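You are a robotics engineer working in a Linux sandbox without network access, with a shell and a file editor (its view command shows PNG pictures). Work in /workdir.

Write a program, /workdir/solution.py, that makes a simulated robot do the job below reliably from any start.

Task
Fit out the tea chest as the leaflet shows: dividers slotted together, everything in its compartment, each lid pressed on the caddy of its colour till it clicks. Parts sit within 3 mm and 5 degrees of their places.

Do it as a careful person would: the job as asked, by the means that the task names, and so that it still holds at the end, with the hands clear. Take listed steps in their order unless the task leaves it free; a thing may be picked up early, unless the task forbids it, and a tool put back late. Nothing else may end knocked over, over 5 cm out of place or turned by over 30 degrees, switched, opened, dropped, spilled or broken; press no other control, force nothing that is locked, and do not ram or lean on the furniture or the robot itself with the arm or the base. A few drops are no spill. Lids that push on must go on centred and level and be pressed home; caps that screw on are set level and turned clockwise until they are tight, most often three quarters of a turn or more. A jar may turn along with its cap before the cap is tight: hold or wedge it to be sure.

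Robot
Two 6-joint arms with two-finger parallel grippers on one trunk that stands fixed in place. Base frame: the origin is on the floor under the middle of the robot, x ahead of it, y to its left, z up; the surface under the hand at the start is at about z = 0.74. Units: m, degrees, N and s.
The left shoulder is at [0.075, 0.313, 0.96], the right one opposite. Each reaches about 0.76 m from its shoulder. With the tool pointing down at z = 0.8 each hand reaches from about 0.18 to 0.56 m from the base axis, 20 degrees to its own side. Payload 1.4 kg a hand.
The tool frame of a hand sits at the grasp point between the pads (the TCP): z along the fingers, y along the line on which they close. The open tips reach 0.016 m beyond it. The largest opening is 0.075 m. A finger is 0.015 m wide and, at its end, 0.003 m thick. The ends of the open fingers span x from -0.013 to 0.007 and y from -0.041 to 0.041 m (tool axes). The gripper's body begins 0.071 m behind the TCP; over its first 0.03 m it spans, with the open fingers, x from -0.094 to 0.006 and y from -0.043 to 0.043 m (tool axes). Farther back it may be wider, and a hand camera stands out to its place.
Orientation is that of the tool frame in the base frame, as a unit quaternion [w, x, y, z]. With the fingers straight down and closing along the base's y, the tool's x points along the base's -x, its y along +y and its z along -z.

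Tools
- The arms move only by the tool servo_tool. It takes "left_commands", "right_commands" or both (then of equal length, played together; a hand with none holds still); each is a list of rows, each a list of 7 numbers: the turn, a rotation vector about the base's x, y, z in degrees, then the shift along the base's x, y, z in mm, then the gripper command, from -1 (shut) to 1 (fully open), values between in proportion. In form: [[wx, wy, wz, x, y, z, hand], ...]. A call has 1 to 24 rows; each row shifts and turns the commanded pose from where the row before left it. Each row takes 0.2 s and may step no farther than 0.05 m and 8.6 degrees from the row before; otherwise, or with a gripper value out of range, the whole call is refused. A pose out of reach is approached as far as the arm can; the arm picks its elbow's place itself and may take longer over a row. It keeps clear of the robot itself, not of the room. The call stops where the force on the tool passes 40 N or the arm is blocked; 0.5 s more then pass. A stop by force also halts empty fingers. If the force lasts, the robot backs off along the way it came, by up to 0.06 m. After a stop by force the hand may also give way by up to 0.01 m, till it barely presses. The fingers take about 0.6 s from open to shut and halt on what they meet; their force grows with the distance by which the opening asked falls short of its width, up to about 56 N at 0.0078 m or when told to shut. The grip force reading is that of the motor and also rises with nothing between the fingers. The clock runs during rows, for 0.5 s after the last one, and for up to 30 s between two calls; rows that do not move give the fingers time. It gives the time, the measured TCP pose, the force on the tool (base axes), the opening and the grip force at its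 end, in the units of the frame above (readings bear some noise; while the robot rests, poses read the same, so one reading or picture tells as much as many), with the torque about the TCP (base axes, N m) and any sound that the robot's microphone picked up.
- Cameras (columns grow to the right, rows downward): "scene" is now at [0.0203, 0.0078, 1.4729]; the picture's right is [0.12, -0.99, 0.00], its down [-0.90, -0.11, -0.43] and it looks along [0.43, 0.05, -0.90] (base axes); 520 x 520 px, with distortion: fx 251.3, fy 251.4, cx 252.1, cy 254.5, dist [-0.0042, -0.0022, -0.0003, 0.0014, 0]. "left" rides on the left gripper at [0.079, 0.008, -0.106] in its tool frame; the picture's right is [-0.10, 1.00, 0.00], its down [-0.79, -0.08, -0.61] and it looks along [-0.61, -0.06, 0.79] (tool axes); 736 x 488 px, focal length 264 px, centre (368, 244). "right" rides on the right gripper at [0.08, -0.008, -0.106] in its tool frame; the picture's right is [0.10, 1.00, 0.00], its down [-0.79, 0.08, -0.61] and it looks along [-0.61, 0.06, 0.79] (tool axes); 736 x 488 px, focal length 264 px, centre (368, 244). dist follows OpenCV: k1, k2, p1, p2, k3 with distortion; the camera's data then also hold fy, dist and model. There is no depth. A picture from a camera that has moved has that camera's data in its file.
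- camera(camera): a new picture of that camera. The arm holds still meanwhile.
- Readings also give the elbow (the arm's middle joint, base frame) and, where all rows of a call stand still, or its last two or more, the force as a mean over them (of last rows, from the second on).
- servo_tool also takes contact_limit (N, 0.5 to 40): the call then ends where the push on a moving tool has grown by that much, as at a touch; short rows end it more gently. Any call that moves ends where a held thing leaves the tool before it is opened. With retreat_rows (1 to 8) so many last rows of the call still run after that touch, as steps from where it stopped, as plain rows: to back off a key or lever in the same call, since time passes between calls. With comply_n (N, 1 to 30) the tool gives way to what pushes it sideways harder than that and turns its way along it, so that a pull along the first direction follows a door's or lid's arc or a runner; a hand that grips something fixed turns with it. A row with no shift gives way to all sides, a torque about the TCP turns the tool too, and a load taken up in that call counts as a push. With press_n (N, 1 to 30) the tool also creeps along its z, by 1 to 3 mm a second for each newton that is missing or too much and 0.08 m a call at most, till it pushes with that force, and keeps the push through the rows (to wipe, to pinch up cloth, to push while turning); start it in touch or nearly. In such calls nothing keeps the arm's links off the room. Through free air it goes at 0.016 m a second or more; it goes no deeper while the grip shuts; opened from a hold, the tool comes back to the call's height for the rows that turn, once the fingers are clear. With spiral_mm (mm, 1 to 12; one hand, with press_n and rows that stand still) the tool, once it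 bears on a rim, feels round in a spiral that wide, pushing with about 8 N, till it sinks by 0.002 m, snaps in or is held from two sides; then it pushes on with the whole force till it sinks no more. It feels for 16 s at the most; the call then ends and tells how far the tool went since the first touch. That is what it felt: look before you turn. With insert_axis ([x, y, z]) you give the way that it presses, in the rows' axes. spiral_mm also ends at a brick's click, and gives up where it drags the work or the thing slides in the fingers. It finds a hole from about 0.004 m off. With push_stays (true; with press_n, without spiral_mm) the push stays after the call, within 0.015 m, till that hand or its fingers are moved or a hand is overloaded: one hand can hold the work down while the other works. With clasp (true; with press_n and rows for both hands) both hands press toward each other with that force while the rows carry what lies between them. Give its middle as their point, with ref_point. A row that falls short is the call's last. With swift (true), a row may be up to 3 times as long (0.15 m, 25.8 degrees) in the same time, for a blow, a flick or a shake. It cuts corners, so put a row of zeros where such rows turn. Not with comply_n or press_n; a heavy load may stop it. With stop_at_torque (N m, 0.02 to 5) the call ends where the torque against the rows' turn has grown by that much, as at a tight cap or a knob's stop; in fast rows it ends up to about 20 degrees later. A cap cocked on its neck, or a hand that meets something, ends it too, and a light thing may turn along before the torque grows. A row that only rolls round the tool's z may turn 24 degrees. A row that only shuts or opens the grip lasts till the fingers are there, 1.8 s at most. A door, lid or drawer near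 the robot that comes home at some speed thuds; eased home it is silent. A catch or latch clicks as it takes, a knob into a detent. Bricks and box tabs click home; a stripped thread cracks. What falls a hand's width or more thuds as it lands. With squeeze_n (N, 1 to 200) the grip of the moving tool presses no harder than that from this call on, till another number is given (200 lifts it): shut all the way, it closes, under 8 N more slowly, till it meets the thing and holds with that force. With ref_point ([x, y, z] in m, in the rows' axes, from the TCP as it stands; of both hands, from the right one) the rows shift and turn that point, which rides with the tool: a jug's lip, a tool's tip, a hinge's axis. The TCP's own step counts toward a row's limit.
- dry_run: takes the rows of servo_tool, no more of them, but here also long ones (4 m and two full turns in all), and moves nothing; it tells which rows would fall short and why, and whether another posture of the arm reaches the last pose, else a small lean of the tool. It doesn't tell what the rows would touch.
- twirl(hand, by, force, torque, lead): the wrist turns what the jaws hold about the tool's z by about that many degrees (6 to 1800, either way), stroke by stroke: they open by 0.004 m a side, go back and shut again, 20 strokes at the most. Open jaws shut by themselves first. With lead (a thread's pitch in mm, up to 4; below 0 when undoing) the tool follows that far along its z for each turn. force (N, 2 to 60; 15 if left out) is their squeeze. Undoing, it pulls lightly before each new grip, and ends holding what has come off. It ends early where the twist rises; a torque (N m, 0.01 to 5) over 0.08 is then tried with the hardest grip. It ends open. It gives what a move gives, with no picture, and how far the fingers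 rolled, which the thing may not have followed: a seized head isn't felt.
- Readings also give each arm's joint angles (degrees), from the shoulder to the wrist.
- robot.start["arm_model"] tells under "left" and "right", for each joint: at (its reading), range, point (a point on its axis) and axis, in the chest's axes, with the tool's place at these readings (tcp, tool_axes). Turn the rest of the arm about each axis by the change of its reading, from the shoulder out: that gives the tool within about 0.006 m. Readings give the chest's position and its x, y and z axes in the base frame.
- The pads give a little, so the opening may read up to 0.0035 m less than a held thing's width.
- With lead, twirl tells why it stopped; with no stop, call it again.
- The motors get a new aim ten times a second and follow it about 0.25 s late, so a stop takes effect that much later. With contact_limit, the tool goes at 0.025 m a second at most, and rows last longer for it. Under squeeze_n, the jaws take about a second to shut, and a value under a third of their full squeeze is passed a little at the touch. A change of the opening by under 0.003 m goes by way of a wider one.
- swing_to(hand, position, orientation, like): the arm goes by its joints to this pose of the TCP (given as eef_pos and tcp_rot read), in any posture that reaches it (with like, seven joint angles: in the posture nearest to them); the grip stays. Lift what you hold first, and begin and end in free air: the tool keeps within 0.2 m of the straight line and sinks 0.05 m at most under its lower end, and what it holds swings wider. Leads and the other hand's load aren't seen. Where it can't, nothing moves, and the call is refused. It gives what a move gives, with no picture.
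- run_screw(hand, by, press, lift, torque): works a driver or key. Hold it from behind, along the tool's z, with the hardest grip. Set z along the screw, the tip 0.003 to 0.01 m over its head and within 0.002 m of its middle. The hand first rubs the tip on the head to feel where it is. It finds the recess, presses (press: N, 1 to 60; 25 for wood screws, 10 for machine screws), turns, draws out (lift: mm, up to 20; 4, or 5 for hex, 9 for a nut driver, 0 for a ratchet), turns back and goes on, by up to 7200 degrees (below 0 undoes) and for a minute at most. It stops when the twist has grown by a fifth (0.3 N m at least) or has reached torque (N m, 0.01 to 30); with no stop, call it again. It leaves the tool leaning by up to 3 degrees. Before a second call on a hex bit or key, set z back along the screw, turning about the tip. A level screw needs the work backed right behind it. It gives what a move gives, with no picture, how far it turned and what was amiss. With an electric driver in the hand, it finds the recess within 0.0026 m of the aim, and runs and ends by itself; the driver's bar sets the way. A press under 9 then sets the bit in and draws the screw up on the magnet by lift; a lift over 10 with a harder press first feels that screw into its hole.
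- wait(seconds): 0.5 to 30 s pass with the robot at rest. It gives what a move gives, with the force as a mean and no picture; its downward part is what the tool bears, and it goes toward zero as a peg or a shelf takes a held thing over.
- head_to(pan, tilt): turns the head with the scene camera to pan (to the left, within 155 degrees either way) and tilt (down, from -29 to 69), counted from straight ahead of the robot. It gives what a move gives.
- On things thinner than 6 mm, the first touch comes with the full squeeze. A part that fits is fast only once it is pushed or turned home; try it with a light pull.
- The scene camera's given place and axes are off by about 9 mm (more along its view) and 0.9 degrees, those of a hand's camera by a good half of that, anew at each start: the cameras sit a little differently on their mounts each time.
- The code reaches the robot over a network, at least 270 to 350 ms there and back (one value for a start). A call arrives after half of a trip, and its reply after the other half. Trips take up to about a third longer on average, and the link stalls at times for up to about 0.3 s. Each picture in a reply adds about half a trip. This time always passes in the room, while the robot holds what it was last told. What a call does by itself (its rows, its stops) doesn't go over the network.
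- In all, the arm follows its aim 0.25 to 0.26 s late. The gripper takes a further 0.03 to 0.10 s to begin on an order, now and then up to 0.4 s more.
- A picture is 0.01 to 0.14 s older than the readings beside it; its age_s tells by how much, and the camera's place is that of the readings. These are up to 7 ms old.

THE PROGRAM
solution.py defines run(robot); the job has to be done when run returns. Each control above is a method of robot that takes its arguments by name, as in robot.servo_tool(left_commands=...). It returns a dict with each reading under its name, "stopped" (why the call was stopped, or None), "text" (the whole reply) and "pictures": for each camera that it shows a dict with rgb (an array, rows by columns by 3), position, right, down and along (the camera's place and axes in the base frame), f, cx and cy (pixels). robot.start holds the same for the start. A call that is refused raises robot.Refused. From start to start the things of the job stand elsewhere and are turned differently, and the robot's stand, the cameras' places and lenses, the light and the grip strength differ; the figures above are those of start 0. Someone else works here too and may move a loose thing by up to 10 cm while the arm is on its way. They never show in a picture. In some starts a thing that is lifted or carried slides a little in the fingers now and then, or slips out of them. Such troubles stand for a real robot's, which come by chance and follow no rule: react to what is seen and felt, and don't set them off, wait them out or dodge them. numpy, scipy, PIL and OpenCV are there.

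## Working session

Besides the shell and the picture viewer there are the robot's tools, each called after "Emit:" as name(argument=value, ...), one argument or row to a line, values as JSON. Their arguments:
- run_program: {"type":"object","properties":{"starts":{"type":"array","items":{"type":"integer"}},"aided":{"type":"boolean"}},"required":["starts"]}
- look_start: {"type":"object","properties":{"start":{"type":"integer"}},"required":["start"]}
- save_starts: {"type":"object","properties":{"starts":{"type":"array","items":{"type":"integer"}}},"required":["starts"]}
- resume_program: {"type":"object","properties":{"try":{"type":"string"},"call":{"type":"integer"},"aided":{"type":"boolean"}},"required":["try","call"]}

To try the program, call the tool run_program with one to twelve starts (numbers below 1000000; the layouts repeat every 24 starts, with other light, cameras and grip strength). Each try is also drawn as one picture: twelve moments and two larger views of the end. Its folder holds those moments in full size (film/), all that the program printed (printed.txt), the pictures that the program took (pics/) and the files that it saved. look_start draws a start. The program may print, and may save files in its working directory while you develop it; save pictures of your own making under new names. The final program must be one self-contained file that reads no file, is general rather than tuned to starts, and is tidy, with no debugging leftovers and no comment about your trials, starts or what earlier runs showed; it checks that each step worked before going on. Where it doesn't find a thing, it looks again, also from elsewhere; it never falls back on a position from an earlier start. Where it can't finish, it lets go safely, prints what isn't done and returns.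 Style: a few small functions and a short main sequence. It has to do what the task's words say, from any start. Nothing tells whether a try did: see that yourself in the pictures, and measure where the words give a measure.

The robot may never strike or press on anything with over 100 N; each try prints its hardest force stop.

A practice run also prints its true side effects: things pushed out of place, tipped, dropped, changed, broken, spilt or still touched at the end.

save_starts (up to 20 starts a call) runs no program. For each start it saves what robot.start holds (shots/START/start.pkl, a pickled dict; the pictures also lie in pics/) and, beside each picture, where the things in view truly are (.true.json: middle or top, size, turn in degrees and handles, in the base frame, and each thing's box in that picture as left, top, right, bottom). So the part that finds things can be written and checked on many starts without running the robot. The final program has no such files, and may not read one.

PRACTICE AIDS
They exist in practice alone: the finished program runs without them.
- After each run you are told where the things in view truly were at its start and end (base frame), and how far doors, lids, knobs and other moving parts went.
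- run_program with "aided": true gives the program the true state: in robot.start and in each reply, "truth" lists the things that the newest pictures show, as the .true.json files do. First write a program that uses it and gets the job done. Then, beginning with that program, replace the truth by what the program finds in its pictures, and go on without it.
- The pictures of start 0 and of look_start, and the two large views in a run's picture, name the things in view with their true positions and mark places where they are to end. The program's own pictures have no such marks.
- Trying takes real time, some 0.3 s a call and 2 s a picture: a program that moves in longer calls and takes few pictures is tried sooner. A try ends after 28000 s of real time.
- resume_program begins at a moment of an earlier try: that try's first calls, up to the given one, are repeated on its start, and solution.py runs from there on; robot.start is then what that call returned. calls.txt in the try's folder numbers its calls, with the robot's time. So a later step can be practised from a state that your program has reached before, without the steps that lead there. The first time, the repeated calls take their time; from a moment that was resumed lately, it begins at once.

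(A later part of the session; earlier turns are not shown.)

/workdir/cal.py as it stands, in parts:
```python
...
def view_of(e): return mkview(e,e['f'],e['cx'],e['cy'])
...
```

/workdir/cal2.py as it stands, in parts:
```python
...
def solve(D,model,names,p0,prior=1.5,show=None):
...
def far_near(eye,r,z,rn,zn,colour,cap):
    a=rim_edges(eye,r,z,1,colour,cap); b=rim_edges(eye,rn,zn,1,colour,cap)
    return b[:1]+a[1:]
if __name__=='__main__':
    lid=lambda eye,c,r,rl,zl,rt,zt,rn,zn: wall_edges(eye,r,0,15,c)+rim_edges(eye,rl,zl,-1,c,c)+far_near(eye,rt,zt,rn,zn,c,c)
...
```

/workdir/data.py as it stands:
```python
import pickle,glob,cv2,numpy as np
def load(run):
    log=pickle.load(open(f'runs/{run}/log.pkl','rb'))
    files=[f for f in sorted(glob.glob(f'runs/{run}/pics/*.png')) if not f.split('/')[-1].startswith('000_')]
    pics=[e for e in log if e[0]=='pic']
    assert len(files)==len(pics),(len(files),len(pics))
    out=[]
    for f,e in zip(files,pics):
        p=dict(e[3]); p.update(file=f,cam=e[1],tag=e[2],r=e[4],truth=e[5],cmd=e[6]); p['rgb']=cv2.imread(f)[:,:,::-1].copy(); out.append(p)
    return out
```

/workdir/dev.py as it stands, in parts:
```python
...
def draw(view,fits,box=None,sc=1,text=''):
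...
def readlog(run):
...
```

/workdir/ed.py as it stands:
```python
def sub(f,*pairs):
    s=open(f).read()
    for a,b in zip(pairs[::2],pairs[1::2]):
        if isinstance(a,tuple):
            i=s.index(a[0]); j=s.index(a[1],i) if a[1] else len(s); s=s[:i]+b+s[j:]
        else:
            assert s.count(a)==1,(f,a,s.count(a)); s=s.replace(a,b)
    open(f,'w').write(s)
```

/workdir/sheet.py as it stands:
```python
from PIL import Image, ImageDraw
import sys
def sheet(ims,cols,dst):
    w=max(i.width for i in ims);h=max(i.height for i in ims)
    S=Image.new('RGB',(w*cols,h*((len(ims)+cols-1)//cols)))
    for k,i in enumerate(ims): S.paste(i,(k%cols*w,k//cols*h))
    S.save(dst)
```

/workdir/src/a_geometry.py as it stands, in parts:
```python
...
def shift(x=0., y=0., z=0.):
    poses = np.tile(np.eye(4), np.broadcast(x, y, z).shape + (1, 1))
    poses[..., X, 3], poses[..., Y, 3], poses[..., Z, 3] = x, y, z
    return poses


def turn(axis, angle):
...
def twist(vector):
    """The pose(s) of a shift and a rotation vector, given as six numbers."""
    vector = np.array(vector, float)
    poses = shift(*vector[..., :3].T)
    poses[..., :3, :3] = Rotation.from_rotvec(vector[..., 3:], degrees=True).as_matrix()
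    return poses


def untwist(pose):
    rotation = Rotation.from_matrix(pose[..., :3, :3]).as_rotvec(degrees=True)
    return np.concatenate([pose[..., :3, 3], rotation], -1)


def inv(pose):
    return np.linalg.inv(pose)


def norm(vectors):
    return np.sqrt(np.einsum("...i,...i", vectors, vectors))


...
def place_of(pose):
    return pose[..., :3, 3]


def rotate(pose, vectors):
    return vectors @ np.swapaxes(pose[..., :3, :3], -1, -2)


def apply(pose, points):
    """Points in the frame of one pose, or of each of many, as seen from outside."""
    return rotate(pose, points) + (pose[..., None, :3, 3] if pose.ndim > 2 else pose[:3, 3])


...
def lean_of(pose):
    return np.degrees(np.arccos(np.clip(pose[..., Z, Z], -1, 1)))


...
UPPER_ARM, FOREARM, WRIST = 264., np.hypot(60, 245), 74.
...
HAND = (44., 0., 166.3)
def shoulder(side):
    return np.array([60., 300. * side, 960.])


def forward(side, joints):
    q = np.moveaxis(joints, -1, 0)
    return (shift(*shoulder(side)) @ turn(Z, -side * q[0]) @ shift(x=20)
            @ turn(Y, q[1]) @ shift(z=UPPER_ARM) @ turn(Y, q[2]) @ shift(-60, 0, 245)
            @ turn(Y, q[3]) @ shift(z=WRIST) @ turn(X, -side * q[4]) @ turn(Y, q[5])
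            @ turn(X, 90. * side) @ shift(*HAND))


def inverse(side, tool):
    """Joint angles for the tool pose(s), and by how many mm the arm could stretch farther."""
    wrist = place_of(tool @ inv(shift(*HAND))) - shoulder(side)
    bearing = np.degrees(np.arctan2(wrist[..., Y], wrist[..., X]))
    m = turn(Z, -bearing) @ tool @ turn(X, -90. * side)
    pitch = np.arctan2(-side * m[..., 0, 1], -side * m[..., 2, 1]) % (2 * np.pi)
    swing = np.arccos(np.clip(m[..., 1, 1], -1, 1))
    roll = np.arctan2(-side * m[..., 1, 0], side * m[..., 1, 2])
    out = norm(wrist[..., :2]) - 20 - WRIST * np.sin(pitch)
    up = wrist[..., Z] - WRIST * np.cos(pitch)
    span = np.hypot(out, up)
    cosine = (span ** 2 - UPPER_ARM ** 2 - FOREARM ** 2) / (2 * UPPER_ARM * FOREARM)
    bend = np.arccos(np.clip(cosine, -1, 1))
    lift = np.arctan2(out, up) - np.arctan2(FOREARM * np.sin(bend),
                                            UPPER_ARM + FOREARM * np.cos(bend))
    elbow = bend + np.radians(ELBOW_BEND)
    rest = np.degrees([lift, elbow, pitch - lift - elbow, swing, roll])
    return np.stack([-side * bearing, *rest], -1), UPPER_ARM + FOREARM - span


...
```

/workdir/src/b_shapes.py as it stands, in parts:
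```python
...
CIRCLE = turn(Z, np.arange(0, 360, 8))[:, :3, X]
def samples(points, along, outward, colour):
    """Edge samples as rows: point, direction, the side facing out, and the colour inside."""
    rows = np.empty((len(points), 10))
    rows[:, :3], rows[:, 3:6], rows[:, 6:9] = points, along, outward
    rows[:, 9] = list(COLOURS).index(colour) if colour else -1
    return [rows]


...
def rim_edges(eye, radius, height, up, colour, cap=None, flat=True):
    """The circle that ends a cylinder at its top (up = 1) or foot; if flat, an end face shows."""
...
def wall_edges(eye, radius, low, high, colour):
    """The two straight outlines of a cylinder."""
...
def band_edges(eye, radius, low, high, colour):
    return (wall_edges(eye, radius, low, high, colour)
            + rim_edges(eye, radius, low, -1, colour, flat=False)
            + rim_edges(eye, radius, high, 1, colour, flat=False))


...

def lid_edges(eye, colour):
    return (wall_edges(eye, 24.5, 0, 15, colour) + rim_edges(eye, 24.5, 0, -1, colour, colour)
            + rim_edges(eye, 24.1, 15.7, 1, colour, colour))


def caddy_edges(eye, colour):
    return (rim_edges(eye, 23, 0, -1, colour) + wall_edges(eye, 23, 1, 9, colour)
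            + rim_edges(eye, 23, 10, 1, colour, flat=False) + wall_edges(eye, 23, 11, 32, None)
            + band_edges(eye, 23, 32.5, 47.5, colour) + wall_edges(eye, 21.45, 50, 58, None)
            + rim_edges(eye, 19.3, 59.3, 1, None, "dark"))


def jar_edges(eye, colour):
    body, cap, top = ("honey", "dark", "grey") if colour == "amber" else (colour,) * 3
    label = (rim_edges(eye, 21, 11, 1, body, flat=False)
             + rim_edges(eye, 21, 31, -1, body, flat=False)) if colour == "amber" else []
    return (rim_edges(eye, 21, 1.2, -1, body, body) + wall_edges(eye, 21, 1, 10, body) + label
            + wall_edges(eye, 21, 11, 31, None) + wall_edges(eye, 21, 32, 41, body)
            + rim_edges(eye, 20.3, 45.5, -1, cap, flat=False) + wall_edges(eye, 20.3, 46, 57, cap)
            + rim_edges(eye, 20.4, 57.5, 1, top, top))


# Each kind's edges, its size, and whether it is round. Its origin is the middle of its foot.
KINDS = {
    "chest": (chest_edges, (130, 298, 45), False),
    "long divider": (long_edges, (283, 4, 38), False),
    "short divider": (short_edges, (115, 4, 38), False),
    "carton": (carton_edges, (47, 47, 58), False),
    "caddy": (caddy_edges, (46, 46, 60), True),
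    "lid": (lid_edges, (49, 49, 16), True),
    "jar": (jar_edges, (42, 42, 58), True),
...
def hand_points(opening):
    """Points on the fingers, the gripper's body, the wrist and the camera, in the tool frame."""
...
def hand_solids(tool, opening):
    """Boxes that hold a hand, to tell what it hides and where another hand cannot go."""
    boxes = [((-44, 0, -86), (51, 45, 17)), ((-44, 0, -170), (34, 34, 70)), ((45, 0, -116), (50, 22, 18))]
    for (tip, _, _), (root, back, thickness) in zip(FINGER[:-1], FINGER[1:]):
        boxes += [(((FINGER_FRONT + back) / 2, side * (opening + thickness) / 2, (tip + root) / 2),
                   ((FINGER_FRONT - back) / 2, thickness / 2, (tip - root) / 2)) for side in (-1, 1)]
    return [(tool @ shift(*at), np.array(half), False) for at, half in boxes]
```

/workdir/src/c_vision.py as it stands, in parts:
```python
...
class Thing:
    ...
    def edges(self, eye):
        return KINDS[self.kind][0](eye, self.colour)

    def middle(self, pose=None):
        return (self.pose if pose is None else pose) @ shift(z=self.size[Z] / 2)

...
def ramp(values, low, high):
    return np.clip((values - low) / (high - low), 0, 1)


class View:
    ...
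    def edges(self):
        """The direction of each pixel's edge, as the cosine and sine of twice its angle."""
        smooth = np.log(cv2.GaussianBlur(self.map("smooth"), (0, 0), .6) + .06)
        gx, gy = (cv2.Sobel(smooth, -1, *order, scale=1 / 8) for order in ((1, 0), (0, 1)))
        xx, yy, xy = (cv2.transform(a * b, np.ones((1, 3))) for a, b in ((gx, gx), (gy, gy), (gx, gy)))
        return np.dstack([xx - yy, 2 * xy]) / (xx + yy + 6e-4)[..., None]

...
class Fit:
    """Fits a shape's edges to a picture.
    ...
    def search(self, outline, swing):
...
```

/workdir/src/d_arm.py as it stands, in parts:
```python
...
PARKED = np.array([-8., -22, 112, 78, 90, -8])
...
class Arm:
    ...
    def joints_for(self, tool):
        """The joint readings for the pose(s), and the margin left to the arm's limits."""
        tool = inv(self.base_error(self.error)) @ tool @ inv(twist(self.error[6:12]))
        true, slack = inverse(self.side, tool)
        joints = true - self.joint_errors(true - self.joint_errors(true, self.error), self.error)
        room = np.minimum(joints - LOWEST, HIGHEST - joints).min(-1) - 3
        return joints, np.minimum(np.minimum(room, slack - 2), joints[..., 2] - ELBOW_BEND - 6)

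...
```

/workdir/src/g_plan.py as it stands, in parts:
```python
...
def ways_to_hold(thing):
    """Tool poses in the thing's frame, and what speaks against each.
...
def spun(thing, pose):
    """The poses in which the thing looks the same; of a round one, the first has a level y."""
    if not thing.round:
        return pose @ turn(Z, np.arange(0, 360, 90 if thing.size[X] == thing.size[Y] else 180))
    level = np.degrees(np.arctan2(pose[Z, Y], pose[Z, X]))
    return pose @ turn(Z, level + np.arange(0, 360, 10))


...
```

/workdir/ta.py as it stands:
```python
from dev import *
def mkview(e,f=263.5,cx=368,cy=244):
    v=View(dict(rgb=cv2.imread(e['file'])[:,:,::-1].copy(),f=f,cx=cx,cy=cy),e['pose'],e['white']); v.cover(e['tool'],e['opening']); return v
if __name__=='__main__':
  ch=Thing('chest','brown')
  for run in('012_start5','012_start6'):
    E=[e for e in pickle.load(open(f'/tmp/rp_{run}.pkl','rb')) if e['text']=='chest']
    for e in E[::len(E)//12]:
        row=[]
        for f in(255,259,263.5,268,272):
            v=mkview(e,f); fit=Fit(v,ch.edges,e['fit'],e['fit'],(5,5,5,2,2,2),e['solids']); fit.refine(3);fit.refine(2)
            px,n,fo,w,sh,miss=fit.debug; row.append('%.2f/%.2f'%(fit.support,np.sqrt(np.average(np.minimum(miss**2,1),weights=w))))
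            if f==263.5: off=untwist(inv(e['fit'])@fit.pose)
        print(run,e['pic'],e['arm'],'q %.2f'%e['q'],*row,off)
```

```bash
cd /workdir && cp -r src old/src_013 && python3 - <<'E'
from ed import sub
sub('src/b_shapes.py',
('def lid_edges','# Each kind'),
'''def lid_edges(eye, colour):
    return (wall_edges(eye, 23.7, 0, 15, colour) + rim_edges(eye, 23.7, -.6, -1, colour, colour)
            + rim_edges(eye, 23.2, 15.6, 1, colour, colour))


def seated_lid_edges(eye, colour):
    """A lid on its caddy, whose upper band has the lid's colour."""
    return (wall_edges(eye, 23.7, 0, 15, colour) + rim_edges(eye, 23.2, 15.6, 1, colour, colour)
            + wall_edges(eye, 23, -16, -2, colour) + rim_edges(eye, 23, -16.3, -1, colour, flat=False))


def caddy_edges(eye, colour):
    return (rim_edges(eye, 22.9, 1.1, -1, colour) + wall_edges(eye, 23, 1, 10, colour)
            + rim_edges(eye, 23, 11.5, 1, colour, flat=False) + wall_edges(eye, 23, 12, 33, None)
            + band_edges(eye, 23, 33.3, 48.6, colour) + wall_edges(eye, 21.55, 50, 58, None)
            + rim_edges(eye, 19.75, 59.4, 1, None, "dark"))


def jar_edges(eye, colour):
    body, cap, top, label, radius, crown = colour, colour, colour, [], 20.4, (20.1, 56.7)
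    if colour == "amber":
        body, cap, top, radius, crown = "honey", "dark", "grey", 19.9, (19.4, 57.5)
        label = rim_edges(eye, 21.2, 11.9, 1, body, flat=False) + rim_edges(eye, 21.2, 30.2, -1, body, flat=False)
    return (rim_edges(eye, 21, 1.2, -1, body, body) + wall_edges(eye, 21.2, 1, 11, body) + label
            + wall_edges(eye, 21.2, 12, 30, None) + wall_edges(eye, 21.2, 31, 41, body)
            + rim_edges(eye, radius, 45.3, -1, cap, flat=False) + wall_edges(eye, radius, 46, 56, cap)
            + rim_edges(eye, *crown, 1, top, top))


''')
E
cat > cal3.py <<'E'
from cal import *
import collections
D=pickle.load(open('/tmp/cal.pkl','rb')); R=collections.defaultdict(list); rs=np.random.default_rng(0)
for e in D:
    v=view_of(e); th=Thing(e['kind'],e['colour']); edges=th.edges
    if e['tag']=='held':
        fit=Fit(v,edges,e['start'],e['pivot'],e['spread'],e['solids']); fits={'':fit}
    else:
        if e['kind']=='lid': edges=lambda eye:seated_lid_edges(eye,e['colour'])
        start=shift(*rs.normal(size=2)*2)@e['true']
        fits={'fix':Fit(v,edges,start,th.middle(start),(2.5,2.5,.3,.15,.15,2),e['solids']),'free':Fit(v,edges,start,th.middle(start),(3,3,4,.4,.4,2),e['solids'])}
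    for n,fit in fits.items():
        d=place_of(th.middle(fit.pose))-place_of(th.middle(e['true'])); ray=place_of(e['true'])-place_of(v.pose)
        R[e['kind'],e['colour']*(e['kind']=='jar'),e['tag'],n].append([*rotate(turn(Z,-np.degrees(np.arctan2(ray[1],ray[0]))),d),fit.support,fit.tint])
for k,r in sorted(R.items()): r=np.array(r); print(k,len(r),'mean',r.mean(0),'sd',r[:,:3].std(0),'max',norm(r[:,:2]).max().round(1),'min',r[:,3:].min(0))
E
cat /tmp/a.log /tmp/b.log | grep 013; timeout 200 python3 cal.py; timeout 300 python3 cal3.py
```

```text
013_start30 349
013_start27 353
013_start31 406
Counter({('lid', 'stowed', ''): 44, ('caddy', 'held', ''): 30, ('caddy', 'stowed', ''): 15, ('jar', 'held', 'amber'): 15, ('jar', 'stowed', 'amber'): 15, ('jar', 'held', 'white'): 11, ('lid', 'held', ''): 9, ('carton', 'held', ''): 8, ('jar', 'stowed', 'white'): 8, ('carton', 'stowed', ''): 3})
('caddy', '', 'held', '') 30 mean [-0.3  -0.04  0.18  0.92  0.78] sd [0.48 0.38 0.41] max 1.1 min [0.87 0.51]
('caddy', '', 'stowed', 'fix') 15 mean [ 0.58 -0.15 -0.03  0.88  0.72] sd [0.41 0.46 0.1 ] max 1.3 min [0.8  0.49]
('caddy', '', 'stowed', 'free') 15 mean [ 0.44 -0.15 -0.12  0.88  0.72] sd [0.47 0.47 0.44] max 1.3 min [0.77 0.49]
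('carton', '', 'held', '') 8 mean [-0.39 -0.28 -1.11  0.9   0.85] sd [0.44 0.47 0.32] max 1.3 min [0.84 0.71]
('carton', '', 'stowed', 'fix') 3 mean [-0.43 -0.14 -0.4   0.89  0.98] sd [0.14 0.44 0.12] max 0.8 min [0.74 0.95]
('carton', '', 'stowed', 'free') 3 mean [ 0.55 -0.1  -1.7   0.93  0.99] sd [0.26 0.32 0.52] max 0.9 min [0.91 0.98]
('jar', 'amber', 'held', '') 15 mean [ 0.32  0.06 -0.42  0.85  0.73] sd [0.5  0.32 0.58] max 1.4 min [0.79 0.45]
('jar', 'amber', 'stowed', 'fix') 15 mean [ 0.33  0.09 -0.05  0.76  0.8 ] sd [0.39 0.37 0.1 ] max 1.2 min [0.71 0.72]
('jar', 'amber', 'stowed', 'free') 15 mean [ 0.41  0.11 -0.16  0.76  0.81] sd [0.43 0.36 0.4 ] max 1.2 min [0.7  0.72]
('jar', 'white', 'held', '') 11 mean [-0.43 -0.31 -0.43  0.8   0.84] sd [0.63 0.59 2.34] max 1.8 min [0.68 0.63]
('jar', 'white', 'stowed', 'fix') 8 mean [ 0.14 -0.13  0.01  0.74  0.82] sd [0.41 0.32 0.13] max 0.9 min [0.61 0.67]
('jar', 'white', 'stowed', 'free') 8 mean [ 0.3  -0.11 -0.29  0.77  0.83] sd [0.47 0.31 0.9 ] max 1.1 min [0.67 0.67]
('lid', '', 'held', '') 9 mean [ 1.63  0.01 -1.95  0.82  0.86] sd [1.54 0.39 2.07] max 3.7 min [0.69 0.54]
('lid', '', 'stowed', 'fix') 44 mean [ 0.54  0.06 -0.22  0.84  0.9 ] sd [0.47 0.4  0.1 ] max 1.5 min [0.58 0.39]
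('lid', '', 'stowed', 'free') 44 mean [ 1.23  0.12 -0.99  0.86  0.93] sd [0.7  0.44 0.71] max 2.9 min [0.41 0.47]
```

```bash
cd /workdir && pkill -f rp.py; sleep 1; pkill -f rp.py; (nohup sh -c 'python3 rp.py 013_start33 1060; python3 rp.py 013_start46 640;python3 rp.py 013_start34 580' > /tmp/a.log 2>&1 &) ; cat > cal4.py <<'E'
from cal import *
D=[e for e in pickle.load(open('/tmp/cal.pkl','rb')) if (e['kind'],e['tag'])==('lid','held')]; ims=[]
for e in D:
    v=view_of(e); th=Thing(e['kind'],e['colour']); row=[]
    for start in(e['start'],e['true']):
        fit=Fit(v,th.edges,start,e['pivot'],e['spread'],e['solids'])
        d=place_of(th.middle(fit.pose))-place_of(th.middle(e['true'])); row+=[d,round(fit.support,2)]
    print(e['run'],e['pic'],*row,untwist(inv(e['tool'])@fit.pose)[:3]); ims.append(draw(v,[fit],60,4,str(e['pic'])))
sheet(ims,3,'v/a.png')
E
timeout 200 python3 cal4.py
```

```text
013_start27 133 [-0.09 -3.72 -7.13] 0.73 [-0.06 -2.56 -5.06] 0.73 [ 4.95 -0.28 23.05]
013_start27 136 [ 0.86 -0.18 -0.55] 0.81 [ 0.78 -0.23 -0.44] 0.89 [ 5.03  0.11 18.32]
013_start27 146 [ 0.15 -0.1  -1.41] 0.69 [ 0.19 -0.61 -0.55] 0.8 [ 5.23  0.07 17.36]
013_start27 147 [-0.64 -0.51  0.33] 0.82 [-0.3  -0.37  0.83] 0.84 [ 5.81  0.16 16.36]
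013_start27 149 [ 0.05 -0.49 -0.62] 0.78 [ 0.05 -0.64 -0.45] 0.78 [ 5.19 -0.   17.2 ]
013_start30 125 [ 0.71  0.85 -0.71] 0.92 [ 0.59  0.75 -0.65] 0.92 [11.23  0.15 14.23]
013_start30 126 [ 2.64  2.39 -2.1 ] 0.83 [ 0.37  0.81 -0.81] 0.9 [11.46  0.12 14.02]
013_start31 133 [ 0.51  3.07 -2.75] 0.92 [ 0.5   2.85 -2.61] 0.92 [ 7.34 -0.03 18.97]
013_start31 134 [ 0.42  2.66 -2.64] 0.85 [-0.2   0.43 -1.32] 0.84 [ 9.03 -0.2  16.85]
```

View /workdir/v/a.png

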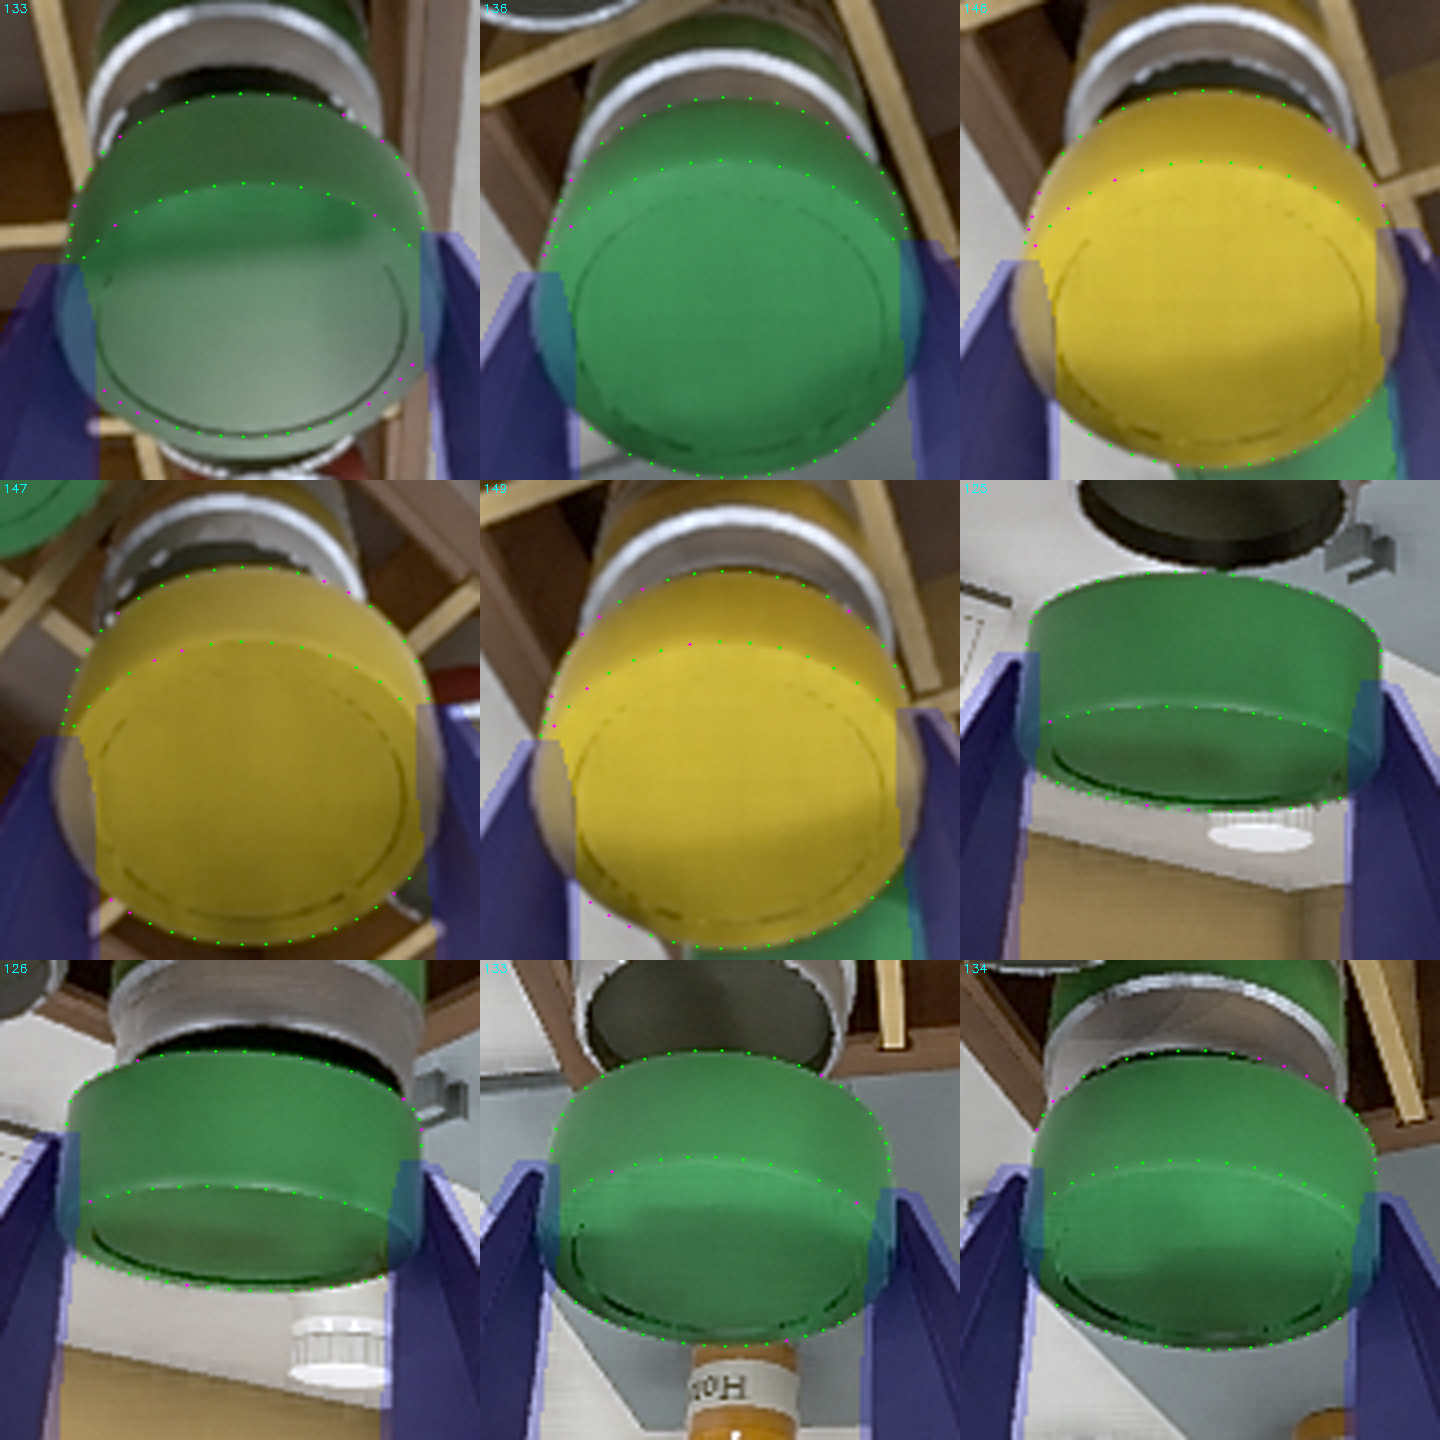

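```bash
cd /workdir && cat > cal5.py <<'E'
from cal2 import *
import collections
def bare(e):
    v=view_of(e); v.covered=v.covered*0; return v
def groove(eye,r,z):
    pts=CIRCLE*r+[0,0,z]; far=np.sum((eye-pts)*CIRCLE,1)<-.3*norm(eye[:2])
    return samples(pts[far],np.cross([0,0,1],CIRCLE)[far],CIRCLE[far],None)
if __name__=='__main__':
  seated=lambda eye,c,r,rt,zt,rn,zn,rg,zg: wall_edges(eye,r,0,15,c)+far_near(eye,rt,zt,rn,zn,c,c)+groove(eye,rg,zg)
  solve([e for e in D if e['kind']=='lid' and e['tag']=='stowed'],seated,'r rt zt rn zn rg zg',[23.8,23.3,15.7,23.3,15.7,19.8,15.6])
  R=collections.defaultdict(list); rs=np.random.default_rng(0)
  for e in D:
    if e['tag']!='held': continue
    th=Thing(e['kind'],e['colour']); 
    for rep in range(3 if e['kind']=='lid' else 1):
      start=e['tool']@twist(rs.normal(size=6)*[2,0,2,0,1.5,0])@inv(e['tool'])@e['true']
      fits={'mask':Fit(view_of(e),th.edges,start,e['pivot'],e['spread'],e['solids']),'bare':Fit(bare(e),th.edges,start,e['pivot'],e['spread'],e['solids']+hand_solids(e['tool'],e['opening']))}
      if e['kind']=='lid': fits['groove']=Fit(bare(e),lambda eye:th.edges(eye)+groove(eye,19.8,15.6),start,e['pivot'],e['spread'],e['solids']+hand_solids(e['tool'],e['opening']))
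      for n,fit in fits.items():
        d=place_of(th.middle(fit.pose))-place_of(th.middle(e['true'])); ray=place_of(e['true'])-place_of(e['pose'])
        R[e['kind'],e['colour']*(e['kind']=='jar'),e['tag'],n].append([*rotate(turn(Z,-np.degrees(np.arctan2(ray[1],ray[0]))),d),fit.support,fit.tint,fit.shown])
  for k,r in sorted(R.items()): r=np.array(r); print(k,len(r),'mean',r.mean(0),'sd',r[:,:3].std(0),'max',norm(r[:,:2]).max().round(1),'min',r[:,3:].min(0))
E
timeout 500 python3 cal5.py; cat /tmp/a.log
```

```text
44 r=23.75±0.07 rt=23.25±0.07 zt=15.35±0.14 rn=22.95±0.09 zn=16.04±0.16 rg=19.12±0.12 zg=15.89±0.17 support 0.87 0.63 off [-0.11  0.04  0.  ] [0.28 0.24 0.17]
('caddy', '', 'held', 'bare') 30 mean [-0.35  0.04  0.41  0.    0.    0.  ] sd [2.04 0.12 2.13] max 5.0 min [0. 0. 0.]
('caddy', '', 'held', 'mask') 30 mean [-0.31 -0.04  0.18  0.92  0.78  0.82] sd [0.48 0.37 0.41] max 1.1 min [0.85 0.51 0.8 ]
('carton', '', 'held', 'bare') 8 mean [ 0.2  -0.01 -0.38  0.    0.    0.  ] sd [1.75 0.1  2.39] max 4.1 min [0. 0. 0.]
('carton', '', 'held', 'mask') 8 mean [-0.4  -0.27 -1.1   0.9   0.85  0.73] sd [0.44 0.47 0.31] max 1.3 min [0.81 0.71 0.7 ]
('jar', 'amber', 'held', 'bare') 15 mean [-1.01  0.01  0.54  0.    0.    0.  ] sd [1.45 0.12 1.89] max 3.8 min [0. 0. 0.]
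('jar', 'amber', 'held', 'mask') 15 mean [ 0.3   0.06 -0.39  0.85  0.73  0.81] sd [0.5  0.31 0.57] max 1.3 min [0.79 0.45 0.79]
('jar', 'white', 'held', 'bare') 11 mean [-0.26  0.06  0.29  0.    0.    0.  ] sd [2.52 0.12 1.25] max 5.2 min [0. 0. 0.]
('jar', 'white', 'held', 'mask') 11 mean [-0.65 -0.33  0.7   0.8   0.83  0.7 ] sd [0.54 0.58 1.37] max 1.8 min [0.72 0.63 0.52]
('lid', '', 'held', 'bare') 27 mean [ 0.65  0.04 -0.27  0.    0.    0.  ] sd [2.01 0.2  1.95] max 4.7 min [0. 0. 0.]
('lid', '', 'held', 'groove') 27 mean [ 0.65  0.04 -0.27  0.    0.    0.  ] sd [2.01 0.2  1.95] max 4.7 min [0. 0. 0.]
('lid', '', 'held', 'mask') 27 mean [ 0.96 -0.02 -1.48  0.83  0.83  0.7 ] sd [1.32 0.38 2.05] max 3.7 min [0.68 0.53 0.68]
```

```bash
cd /workdir && sed -i "s/hand_solids(e\['tool'\],e\['opening'\])/hand_solids(e['tool'],e['opening'])[3:]/g; s/groove(eye,19.8,15.6)/groove(eye,19.15,15.85)/; /^  solve/d" cal5.py; timeout 500 python3 cal5.py; cat /tmp/a.log
```

```text
('caddy', '', 'held', 'bare') 30 mean [-0.28 -0.03  0.17  0.88  0.75  0.98] sd [0.47 0.38 0.41] max 1.1 min [0.82 0.52 0.97]
('caddy', '', 'held', 'mask') 30 mean [-0.31 -0.04  0.18  0.92  0.78  0.82] sd [0.48 0.37 0.41] max 1.1 min [0.85 0.51 0.8 ]
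('carton', '', 'held', 'bare') 8 mean [-0.4  -0.28 -1.13  0.89  0.86  0.97] sd [0.45 0.48 0.26] max 1.3 min [0.85 0.75 0.9 ]
('carton', '', 'held', 'mask') 8 mean [-0.4  -0.27 -1.1   0.9   0.85  0.73] sd [0.44 0.47 0.31] max 1.3 min [0.81 0.71 0.7 ]
('jar', 'amber', 'held', 'bare') 15 mean [ 0.33  0.03 -0.41  0.77  0.77  1.  ] sd [0.5  0.33 0.57] max 1.3 min [0.72 0.53 0.98]
('jar', 'amber', 'held', 'mask') 15 mean [ 0.3   0.06 -0.39  0.85  0.73  0.81] sd [0.5  0.31 0.57] max 1.3 min [0.79 0.45 0.79]
('jar', 'white', 'held', 'bare') 11 mean [-0.36 -0.32  0.15  0.71  0.76  0.96] sd [0.51 0.59 0.6 ] max 1.6 min [0.64 0.51 0.71]
('jar', 'white', 'held', 'mask') 11 mean [-0.65 -0.33  0.7   0.8   0.83  0.7 ] sd [0.54 0.58 1.37] max 1.8 min [0.72 0.63 0.52]
('lid', '', 'held', 'bare') 27 mean [ 0.57  0.01 -0.92  0.79  0.85  1.  ] sd [0.92 0.36 1.09] max 2.6 min [0.59 0.49 1.  ]
('lid', '', 'held', 'groove') 27 mean [ 0.56 -0.01 -0.95  0.72  0.85  1.  ] sd [0.85 0.36 0.91] max 2.6 min [0.55 0.52 1.  ]
('lid', '', 'held', 'mask') 27 mean [ 0.96 -0.02 -1.48  0.83  0.83  0.7 ] sd [1.32 0.38 2.05] max 3.7 min [0.68 0.53 0.68]
```

```bash
cd /workdir && cat > slips.py <<'E'
from dev import *
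for run in sorted(glob.glob('runs/01[0-9]*')):
    if not os.path.exists(run+'/log.pkl') or not os.path.exists(run+'/out.txt'): continue
    txt=open(run+'/out.txt').read()
    if 'left the tool' not in txt: continue
    L=readlog(run[5:])
    for m in re.finditer(r'\[(\d+) p\d+ t(\d+)\] TEXT stopped in row (\d+) \((\w+) hand\): the held',txt):
        k=int(m[1]); g=list(re.finditer(r'\[(\d+) p\d+ t(\d+)\] gripped ([a-z ]+)',txt[:m.start()]))[-1]; h=m[4]
        p0=np.array(L[int(g[1])][2][h+'_eef_pos'])*1000; p=np.array(L[k][2][h+'_eef_pos'])*1000
        s=re.search(r'search [a-z ]+(\[.*?\]|None)',txt[m.end():])
        print(run[5:],g[3],'row',m[3],'of',len(L[k][1][h+'_commands']),'calls',k-int(g[1]),'dt',round(L[k][2]['clock']-L[int(g[1])][2]['clock'],1),'from',p0.round(),'moved',(p-p0).round(),'found',s and s[1])
E
timeout 300 python3 slips.py; grep -c gripped runs/013_start{1,30,31}/out.txt; cat /tmp/a.log
```

```text
012_start1 red caddy  row 8 of 13 calls 1 dt 2.5 from [384.  70. 802.] moved [ 38. -25.  94.] found [365.3   74.64 738.46   0.15  -0.01 -12.44]
013_start1 amber jar  row 8 of 24 calls 1 dt 2.6 from [654. 446. 807.] moved [ 11. -47.  97.] found [513.39 414.36 733.55   0.59   1.72  -5.58]
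013_start1 white jar  row 12 of 24 calls 1 dt 3.4 from [487. 435. 806.] moved [  77. -136.  103.] found [513.39 414.36 733.55   0.59   1.72  -5.58]
013_start30 green caddy  row 8 of 24 calls 1 dt 2.4 from [ 717. -482.  796.] moved [ 3. 27. 98.] found [ 716.85 -481.2   742.26   -3.23    9.78  -11.83]
013_start30 amber jar  row 8 of 23 calls 1 dt 2.5 from [466. 367. 794.] moved [  8. -38.  96.] found [737.72 279.34 737.71   0.15   0.05   0.86]
013_start30 white jar  row 10 of 24 calls 1 dt 2.9 from [716. 287. 804.] moved [-14. -95.  94.] found [737.72 279.34 737.71   0.15   0.05   0.86]
013_start31 amber jar  row 17 of 19 calls 1 dt 4.3 from [334.  31. 794.] moved [   2. -209.   58.] found [721.13 326.18 736.67   0.36   0.2  -20.75]
013_start31 white jar  row 8 of 11 calls 1 dt 2.6 from [ 381. -174.  807.] moved [35.  2. 99.] found [721.13 326.18 736.67   0.36   0.2  -20.75]
013_start31 white jar  row 8 of 24 calls 1 dt 2.6 from [733. 352. 810.] moved [-14. -51.  94.] found [721.13 326.18 736.67   0.36   0.2  -20.75]
013_start31 amber jar  row 8 of 24 calls 1 dt 2.8 from [ 331. -147.  756.] moved [-46. -25. 130.] found [ 303.8  -196.63  754.81  -15.97  123.69  128.69]
runs/013_start1/out.txt:56
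runs/013_start30/out.txt:44
runs/013_start31/out.txt:52
```

```bash
cd /workdir && python3 - <<'E'
from ed import sub
sub('src/a_geometry.py',
('def forward','def inverse'),
'''def elbow(side, joints):
    q = np.moveaxis(joints, -1, 0)
    return (shift(*shoulder(side)) @ turn(Z, -side * q[0]) @ shift(x=20)
            @ turn(Y, q[1]) @ shift(z=UPPER_ARM) @ turn(Y, q[2]))


def forward(side, joints):
    q = np.moveaxis(joints, -1, 0)
    return (elbow(side, joints) @ shift(-60, 0, 245) @ turn(Y, q[3]) @ shift(z=WRIST)
            @ turn(X, -side * q[4]) @ turn(Y, q[5]) @ turn(X, 90. * side) @ shift(*HAND))


def skeleton(side, joints):
    """Points inside the forearm and the hand."""
    forearm = np.array([(0., 0, 0)] + [(-60, 0, z) for z in (60, 120, 180, 245)])
    hand = np.array([(-44., 0, z) for z in (-210, -166, -125)] + [(60, 0, -112), (-60, 0, -80), (-20, 0, -70), (-5, 0, -15)])
    return np.concatenate([apply(elbow(side, joints), forearm), apply(forward(side, joints), hand)], -2)


''')
E
cat > tg.py <<'E'
from dev import *
def joints(r,h,side):
    w,x,y,z=r[h+'_tcp_rot']; P=shift(*np.multiply(r[h+'_eef_pos'],1000)); P[:3,:3]=Rotation.from_quat([x,y,z,w]).as_matrix(); return inverse(side,P)[0]
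for run in sorted(glob.glob('runs/01[23]*')):
    L=readlog(run[5:]); out=[]
    for k,(n,kw,r) in enumerate(L):
        if n!='servo_tool': continue
        a,b=skeleton(1,joints(r,'left',1)),skeleton(-1,joints(r,'right',-1)); d=norm(a[:,None]-b); i=np.unravel_index(d.argmin(),d.shape)
        out.append((round(d.min()),k,int(i[0]),int(i[1]),'MEET' if 'other arm' in r['text'] else 'LEANT' if 'leant' in r['text'] else ''))
    print(run,[o for o in out if o[-1]][:4],'| free',sorted(o for o in out if not o[-1])[:3])
print(skeleton(1,PARKED)); print(skeleton(1,PARKED+[-30,0,0,0,0,-30]))
E
timeout 400 python3 tg.py; grep -h bounds runs/013*/out.txt | cut -c1-120; grep -h -A1 bounds runs/013*/out.txt | grep -v bounds | cut -c1-100
```

```text
runs/012_start0 [] | free [(225, 27, 9, 5, ''), (234, 4, 5, 9, ''), (237, 208, 9, 5, '')]
runs/012_start1 [] | free [(233, 4, 5, 9, ''), (234, 22, 9, 5, ''), (248, 10, 8, 11, '')]
runs/012_start13 [] | free [(234, 4, 5, 9, ''), (265, 12, 5, 11, ''), (279, 17, 10, 5, '')]
runs/012_start2 [] | free [(145, 130, 11, 9, ''), (146, 128, 11, 9, ''), (146, 129, 11, 9, '')]
runs/012_start22 [] | free [(141, 469, 8, 11, ''), (141, 471, 8, 11, ''), (142, 445, 8, 11, '')]
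runs/012_start5 [(135, 586, 11, 9, 'MEET'), (131, 587, 11, 9, 'MEET'), (131, 588, 11, 9, 'MEET'), (131, 589, 11, 9, 'MEET')] | free [(135, 539, 11, 9, ''), (144, 405, 9, 11, ''), (144, 421, 9, 11, '')]
runs/012_start6 [] | free [(133, 441, 6, 8, ''), (133, 451, 6, 8, ''), (133, 461, 6, 8, '')]
runs/012_start8 [] | free [(234, 21, 9, 5, ''), (260, 12, 5, 11, ''), (277, 14, 8, 11, '')]
runs/013_start0 [] | free [(166, 731, 11, 9, ''), (185, 182, 11, 9, ''), (187, 112, 11, 9, '')]
runs/013_start1 [] | free [(235, 21, 9, 5, ''), (236, 4, 5, 9, ''), (259, 12, 5, 11, '')]
runs/013_start26 [(154, 146, 10, 5, 'MEET'), (155, 147, 10, 5, 'MEET'), (154, 148, 10, 5, 'MEET'), (154, 149, 10, 5, 'MEET')] | free [(147, 140, 11, 5, ''), (150, 138, 11, 5, ''), (154, 144, 11, 5, '')]
runs/013_start27 [(136, 68, 3, 9, 'MEET')] | free [(137, 69, 3, 9, ''), (170, 194, 11, 11, ''), (170, 195, 11, 11, '')]
runs/013_start28 [] | free [(164, 87, 11, 5, ''), (166, 92, 11, 5, ''), (167, 85, 11, 5, '')]
runs/013_start30 [] | free [(142, 110, 6, 5, ''), (142, 113, 6, 5, ''), (143, 114, 6, 5, '')]
runs/013_start31 [] | free [(143, 74, 11, 9, ''), (145, 68, 11, 9, ''), (145, 73, 11, 9, '')]
runs/013_start33 [] | free [(156, 136, 0, 8, ''), (158, 137, 0, 8, ''), (158, 138, 0, 8, '')]
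runs/013_start34 [] | free [(154, 112, 9, 11, ''), (154, 113, 9, 11, ''), (154, 115, 9, 11, '')]
runs/013_start46 [(165, 66, 0, 6, 'MEET')] | free [(151, 171, 8, 11, ''), (151, 174, 8, 11, ''), (151, 175, 8, 11, '')]
[[ -18.13  289.02 1204.78]
 [  41.29  297.37 1264.78]
 [ 100.7   305.72 1264.78]
 [ 160.12  314.07 1264.78]
 [ 224.49  323.12 1264.78]
 [ 230.73  323.99 1235.14]
 [ 239.78  325.27 1192.1 ]
 [ 248.23  326.45 1152.  ]
 [ 149.13  327.14 1117.87]
 [ 273.15  327.71 1111.27]
 [ 236.06  328.12 1093.26]
 [ 232.71  329.75 1036.37]]
[[  -2.17  251.43 1204.78]
 [  45.11  288.37 1264.78]
 [  92.39  325.31 1264.78]
 [ 139.67  362.25 1264.78]
 [ 190.89  402.26 1264.78]
 [ 195.86  406.14 1235.14]
 [ 203.06  411.77 1192.1 ]
 [ 209.78  417.02 1152.  ]
 [ 109.32  419.79 1122.24]
 [ 232.94  422.61 1110.6 ]
 [ 195.12  424.32 1094.27]
 [ 189.33  431.52 1038.01]]
[57 p26 t128] bounds [[-234. -602.    0.]
[57 p25 t134] bounds [[-234. -602.    0.]
[55 p25 t123] bounds [[-234. -598.    0.]
[56 p25 t126] bounds [[-234. -602.    0.]
[55 p25 t125] bounds [[-234. -598.    0.]
[55 p25 t124] bounds [[-238. -598.    0.]
[56 p25 t127] bounds [[-234. -602.    0.]
[56 p25 t130] bounds [[-234. -602.    0.]
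[56 p25 t120] bounds [[-238. -602.    0.]
[56 p25 t120] bounds [[-234. -594.    0.]
 [ 486.  598. 1000.]] missing []
--
 [ 482.  594. 1000.]] missing []
--
 [ 482.  594. 1000.]] missing []
--
 [ 486.  598. 1000.]] missing []
--
 [ 482.  594. 1000.]] missing []
--
 [ 482.  598. 1000.]] missing []
--
 [ 482.  598. 1000.]] missing []
--
 [ 486.  598. 1000.]] missing []
--
 [ 482.  602. 1000.]] missing []
--
 [ 478.  598. 1000.]] missing []
```

```bash
cd /workdir && grep -e "green lid" runs/013_start28/out.txt | head -8 | cut -c1-220; grep error runs/013_start28/out.txt | cut -c1-220; cat t7all.sh t7.py | head -50; cat /tmp/a.log; python3 - <<'E'
from dev import *
d=pickle.load(open('lids.pkl','rb')); print(type(d), len(d)); 
try: print(list(d.items())[:2])
except: print(d[:2])
E
```

```text
[55 p25 t125] examine green lid False [ 758.92 -395.13  753.6 ] 0.88 [ 780.96 -403.49  736.14    0.12    0.27   24.  ]
[414 p138 t701] PLAN green lid at y = 112 mm left inf
[414 p138 t701] SETBACK the green lid is out of reach
[424 p142 t724] examine green lid False [ 756.39 -400.95  753.6 ] 0.90 [ 782.25 -390.28  736.91   -0.38    0.13  -26.88]
[424 p142 t724] search green lid [ 782.22 -390.33  728.91   -0.38    0.13  -26.88]
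[424 p142 t724] PLAN green lid at y = 112 mm left inf
[424 p142 t724] SETBACK the green lid is out of reach
[433 p146 t743] examine green lid False [ 751.74 -392.82  753.6 ] 0.91 [ 782.03 -400.91  735.2     0.      0.33    2.03]
[15 p7 t34] error left [-0.   -0.21 -0.1   1.82 -0.26  2.95 -0.34 -0.73  0.05  0.15 -0.05  0.01  0.03 -0.   -0.91 -0.05 -0.36  0.  ] [ 6.62  3.74 -1.68] [504.23 -70.64 740.     0.     0.    -0.07]
[28 p13 t65] error right [ 0.25 -0.26 -0.37  0.62  1.53 -0.23  0.17 -0.17 -0.1   0.05 -0.08  0.   -3.76 -0.34 -0.4  -0.   -0.23  0.  ] [ 4.53 -3.78 -9.03] [507.9  -70.32 740.     0.     0.    -0.15]
R=$(ls /tmp/sv_*.pkl | sed 's/.*sv_//; s/.pkl//' | grep -e "${1:-.}")
echo $R | tr ' ' '\n' | xargs -P2 -I{} sh -c 'V=1 timeout 200 python3 t7.py {} > /tmp/t7_{}.txt 2>&1'
for r in $R; do tail -1 /tmp/t7_$r.txt | cut -c1-400; done
from dev import *
for run in sys.argv[1:]:
    VERB[0]=int(os.environ.get("V",0)); chest,views,T,bounds=pickle.load(open(f'/tmp/sv_{run}.pkl','rb')); P=[Thing(k,c) for k,c,_ in LEAFLET]; t=time.process_time()
    detect(views,P+[chest],P,np.minimum(bounds[:, :2] + [[15, 35], [-35, -35]], 860).T); out=[]
    for p in P:
        if p.pose is None: out.append(f'**{p} missing'); continue
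        C=[(place_of(p.middle())-place_of(t.middle())+[0,0,8*(p.kind=='lid')],t.tilt) for t in T if str(t)==str(p)]
        if C:
            d,tl=min(C,key=lambda d:norm(d[0]))
            if norm(d)>9 or abs(lean_of(p.pose)-tl)>4: out.append('%s %s %d/%d'%(p,np.round(d).astype(int),lean_of(p.pose),tl))
    print(run,'%.0fs'%(time.process_time()-t),out,flush=True)
    pickle.dump((chest.pose,bounds,[(p.kind,p.colour,p.pose) for p in P]),open(f'v/det_{run}.pkl','wb'))
Setback: the wood long divider does not find its grooves.
Setback: the wood short divider does not go down.
Setback: the yellow caddy is not where it was.
Setback: the yellow lid is not where it was.
Setback: the yellow lid is not to be seen.
Setback: the yellow lid is not to be seen.
Setback: the yellow lid is not to be seen.
Setback: the yellow lid is not to be seen.
Setback: the yellow lid is not to be seen.
Setback: the yellow lid is not to be seen.
Setback: the yellow lid is not to be seen.
Setback: the yellow lid is not to be seen.
Setback: the yellow lid is not to be seen.
013_start33 376
<class 'dict'> 24
[(0, {'green': array([ 352., -421.]), 'yellow': array([ 324.51, -191.18]), 'red': array([ 461.62, -206.3 ]), 'blue': array([ 527.58, -452.08]), 'purple': array([ 312.77, -295.34])}), (1, {'green': array([ 428., -517.]), 'yellow': array([ 356.71, -334.83]), 'blue': array([ 299.73, -465.78]), 'purple': array([ 429.23, -379.3 ])})]
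```

```bash
cd /workdir && python3 - <<'E'
from dev import *
d=pickle.load(open('lids.pkl','rb'))
rows=sorted([(round(norm(p-[60,300*np.sign(p[1])])),k,c,p.round()) for k,v in d.items() for c,p in v.items()],key=lambda r:-r[0])
print(rows[:10]); print([ (k,len(v)) for k,v in d.items() if len(v)<5])
import json
for s in(4,):
  for f in glob.glob(f'shots/{s}/pics/*scene*.true.json'):
    t=json.load(open(f)); print([(x['name'],x['centre']) for x in t if 'lid' in x['name']])
class A(Arm):
    def __init__(s,side): s.side=side; s.error=np.zeros(18); s.tried=[]
a=A(-1)
for kind in('lid','caddy','jar','carton'):
  th=Thing(kind,'green',shift(700,-300,740)); ways,pen=ways_to_hold(th); pts=hand_points(th.size[1]+18)
  for z in(740,748):
    best={}
    for r in range(600,800,2):
        tools=spun(th,shift(60+r,-300,z))@ways[:,None]; ok=(a.joints_for(tools)[1]>0)&((apply(tools,pts)[...,Z]-z)*3-5*ramp(pts[:,Z],-15,-70)>0).all(-1)
        for p in set(pen[ok.any(1)]): best[int(p)]=r
    print(kind,z,best)
E
```

```text
[(724, 4, 'green', array([ 778., -393.])), (707, 23, 'green', array([ 759., -405.])), (691, 19, 'blue', array([ 730., -470.])), (645, 14, 'purple', array([ 698., -210.])), (635, 8, 'green', array([ 590., -650.])), (621, 16, 'purple', array([ 681., -321.])), (607, 12, 'purple', array([ 612., -553.])), (583, 14, 'green', array([ 605., -506.])), (561, 20, 'blue', array([ 589., -485.])), (537, 11, 'yellow', array([ 589., -393.]))]
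[(1, 4), (3, 4), (4, 3), (6, 4), (7, 3), (8, 4), (9, 3), (10, 3), (12, 4), (13, 4), (15, 4), (21, 4), (22, 4), (23, 4)]Traceback (most recent call last):
  File "<stdin>", line 8, in <module>
TypeError: string indices must be integers, not 'str'
```

```bash
cd /workdir && cat > th.py <<'E'
from dev import *
class A(Arm):
    def __init__(s,side): s.side=side; s.error=np.zeros(18); s.tried=[]
a=A(-1)
for kind in('lid','caddy','jar','carton'):
  th=Thing(kind,'green',shift(700,-300,740)); ways,pen=ways_to_hold(th); pts=hand_points(th.size[1]+18)
  for z in(740,748):
    best={}
    for r in range(640,800,2):
        tools=spun(th,shift(60+r,-300,z))[:3]@ways[:,None]; ok=(a.joints_for(tools)[1]>0)&((apply(tools,pts)[...,Z]-z)*3-5*ramp(pts[:,Z],-15,-70)>0).all(-1)
        for k in np.nonzero(ok.any(1))[0]: best[int(pen[k])]=r,round(180-lean_of(ways[k]))
    print(kind,z,best)
E
python3 th.py; python3 - <<'E'
import pickle
for r in('013_start28',):
    import dev
    L=dev.readlog(r)
    print({tuple(t['centre']) for n,k,x in L for t in x.get('truth') or [] if t['name']=='green caddy lid'})
E
```

```text
lid 740 {0: (694, 50), 5: (714, 55), 11: (720, 55), 17: (724, 55)}
lid 748 {0: (696, 50), 5: (716, 55), 11: (720, 55), 17: (726, 55)}
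caddy 740 {0: (740, 65), 5: (758, 72), 11: (764, 72), 17: (770, 72)}
caddy 748 {0: (740, 65), 5: (760, 72), 11: (766, 72), 17: (770, 72)}
jar 740 {0: (740, 65), 5: (758, 72), 11: (764, 72), 17: (770, 72)}
jar 748 {0: (740, 65), 5: (760, 72), 11: (766, 72), 17: (770, 72)}
carton 740 {0: (740, 65), 5: (758, 72), 11: (764, 72), 17: (770, 72)}
carton 748 {0: (740, 65), 5: (760, 72), 11: (766, 72), 17: (770, 72)}
{(0.778, -0.393, 0.748)}
```

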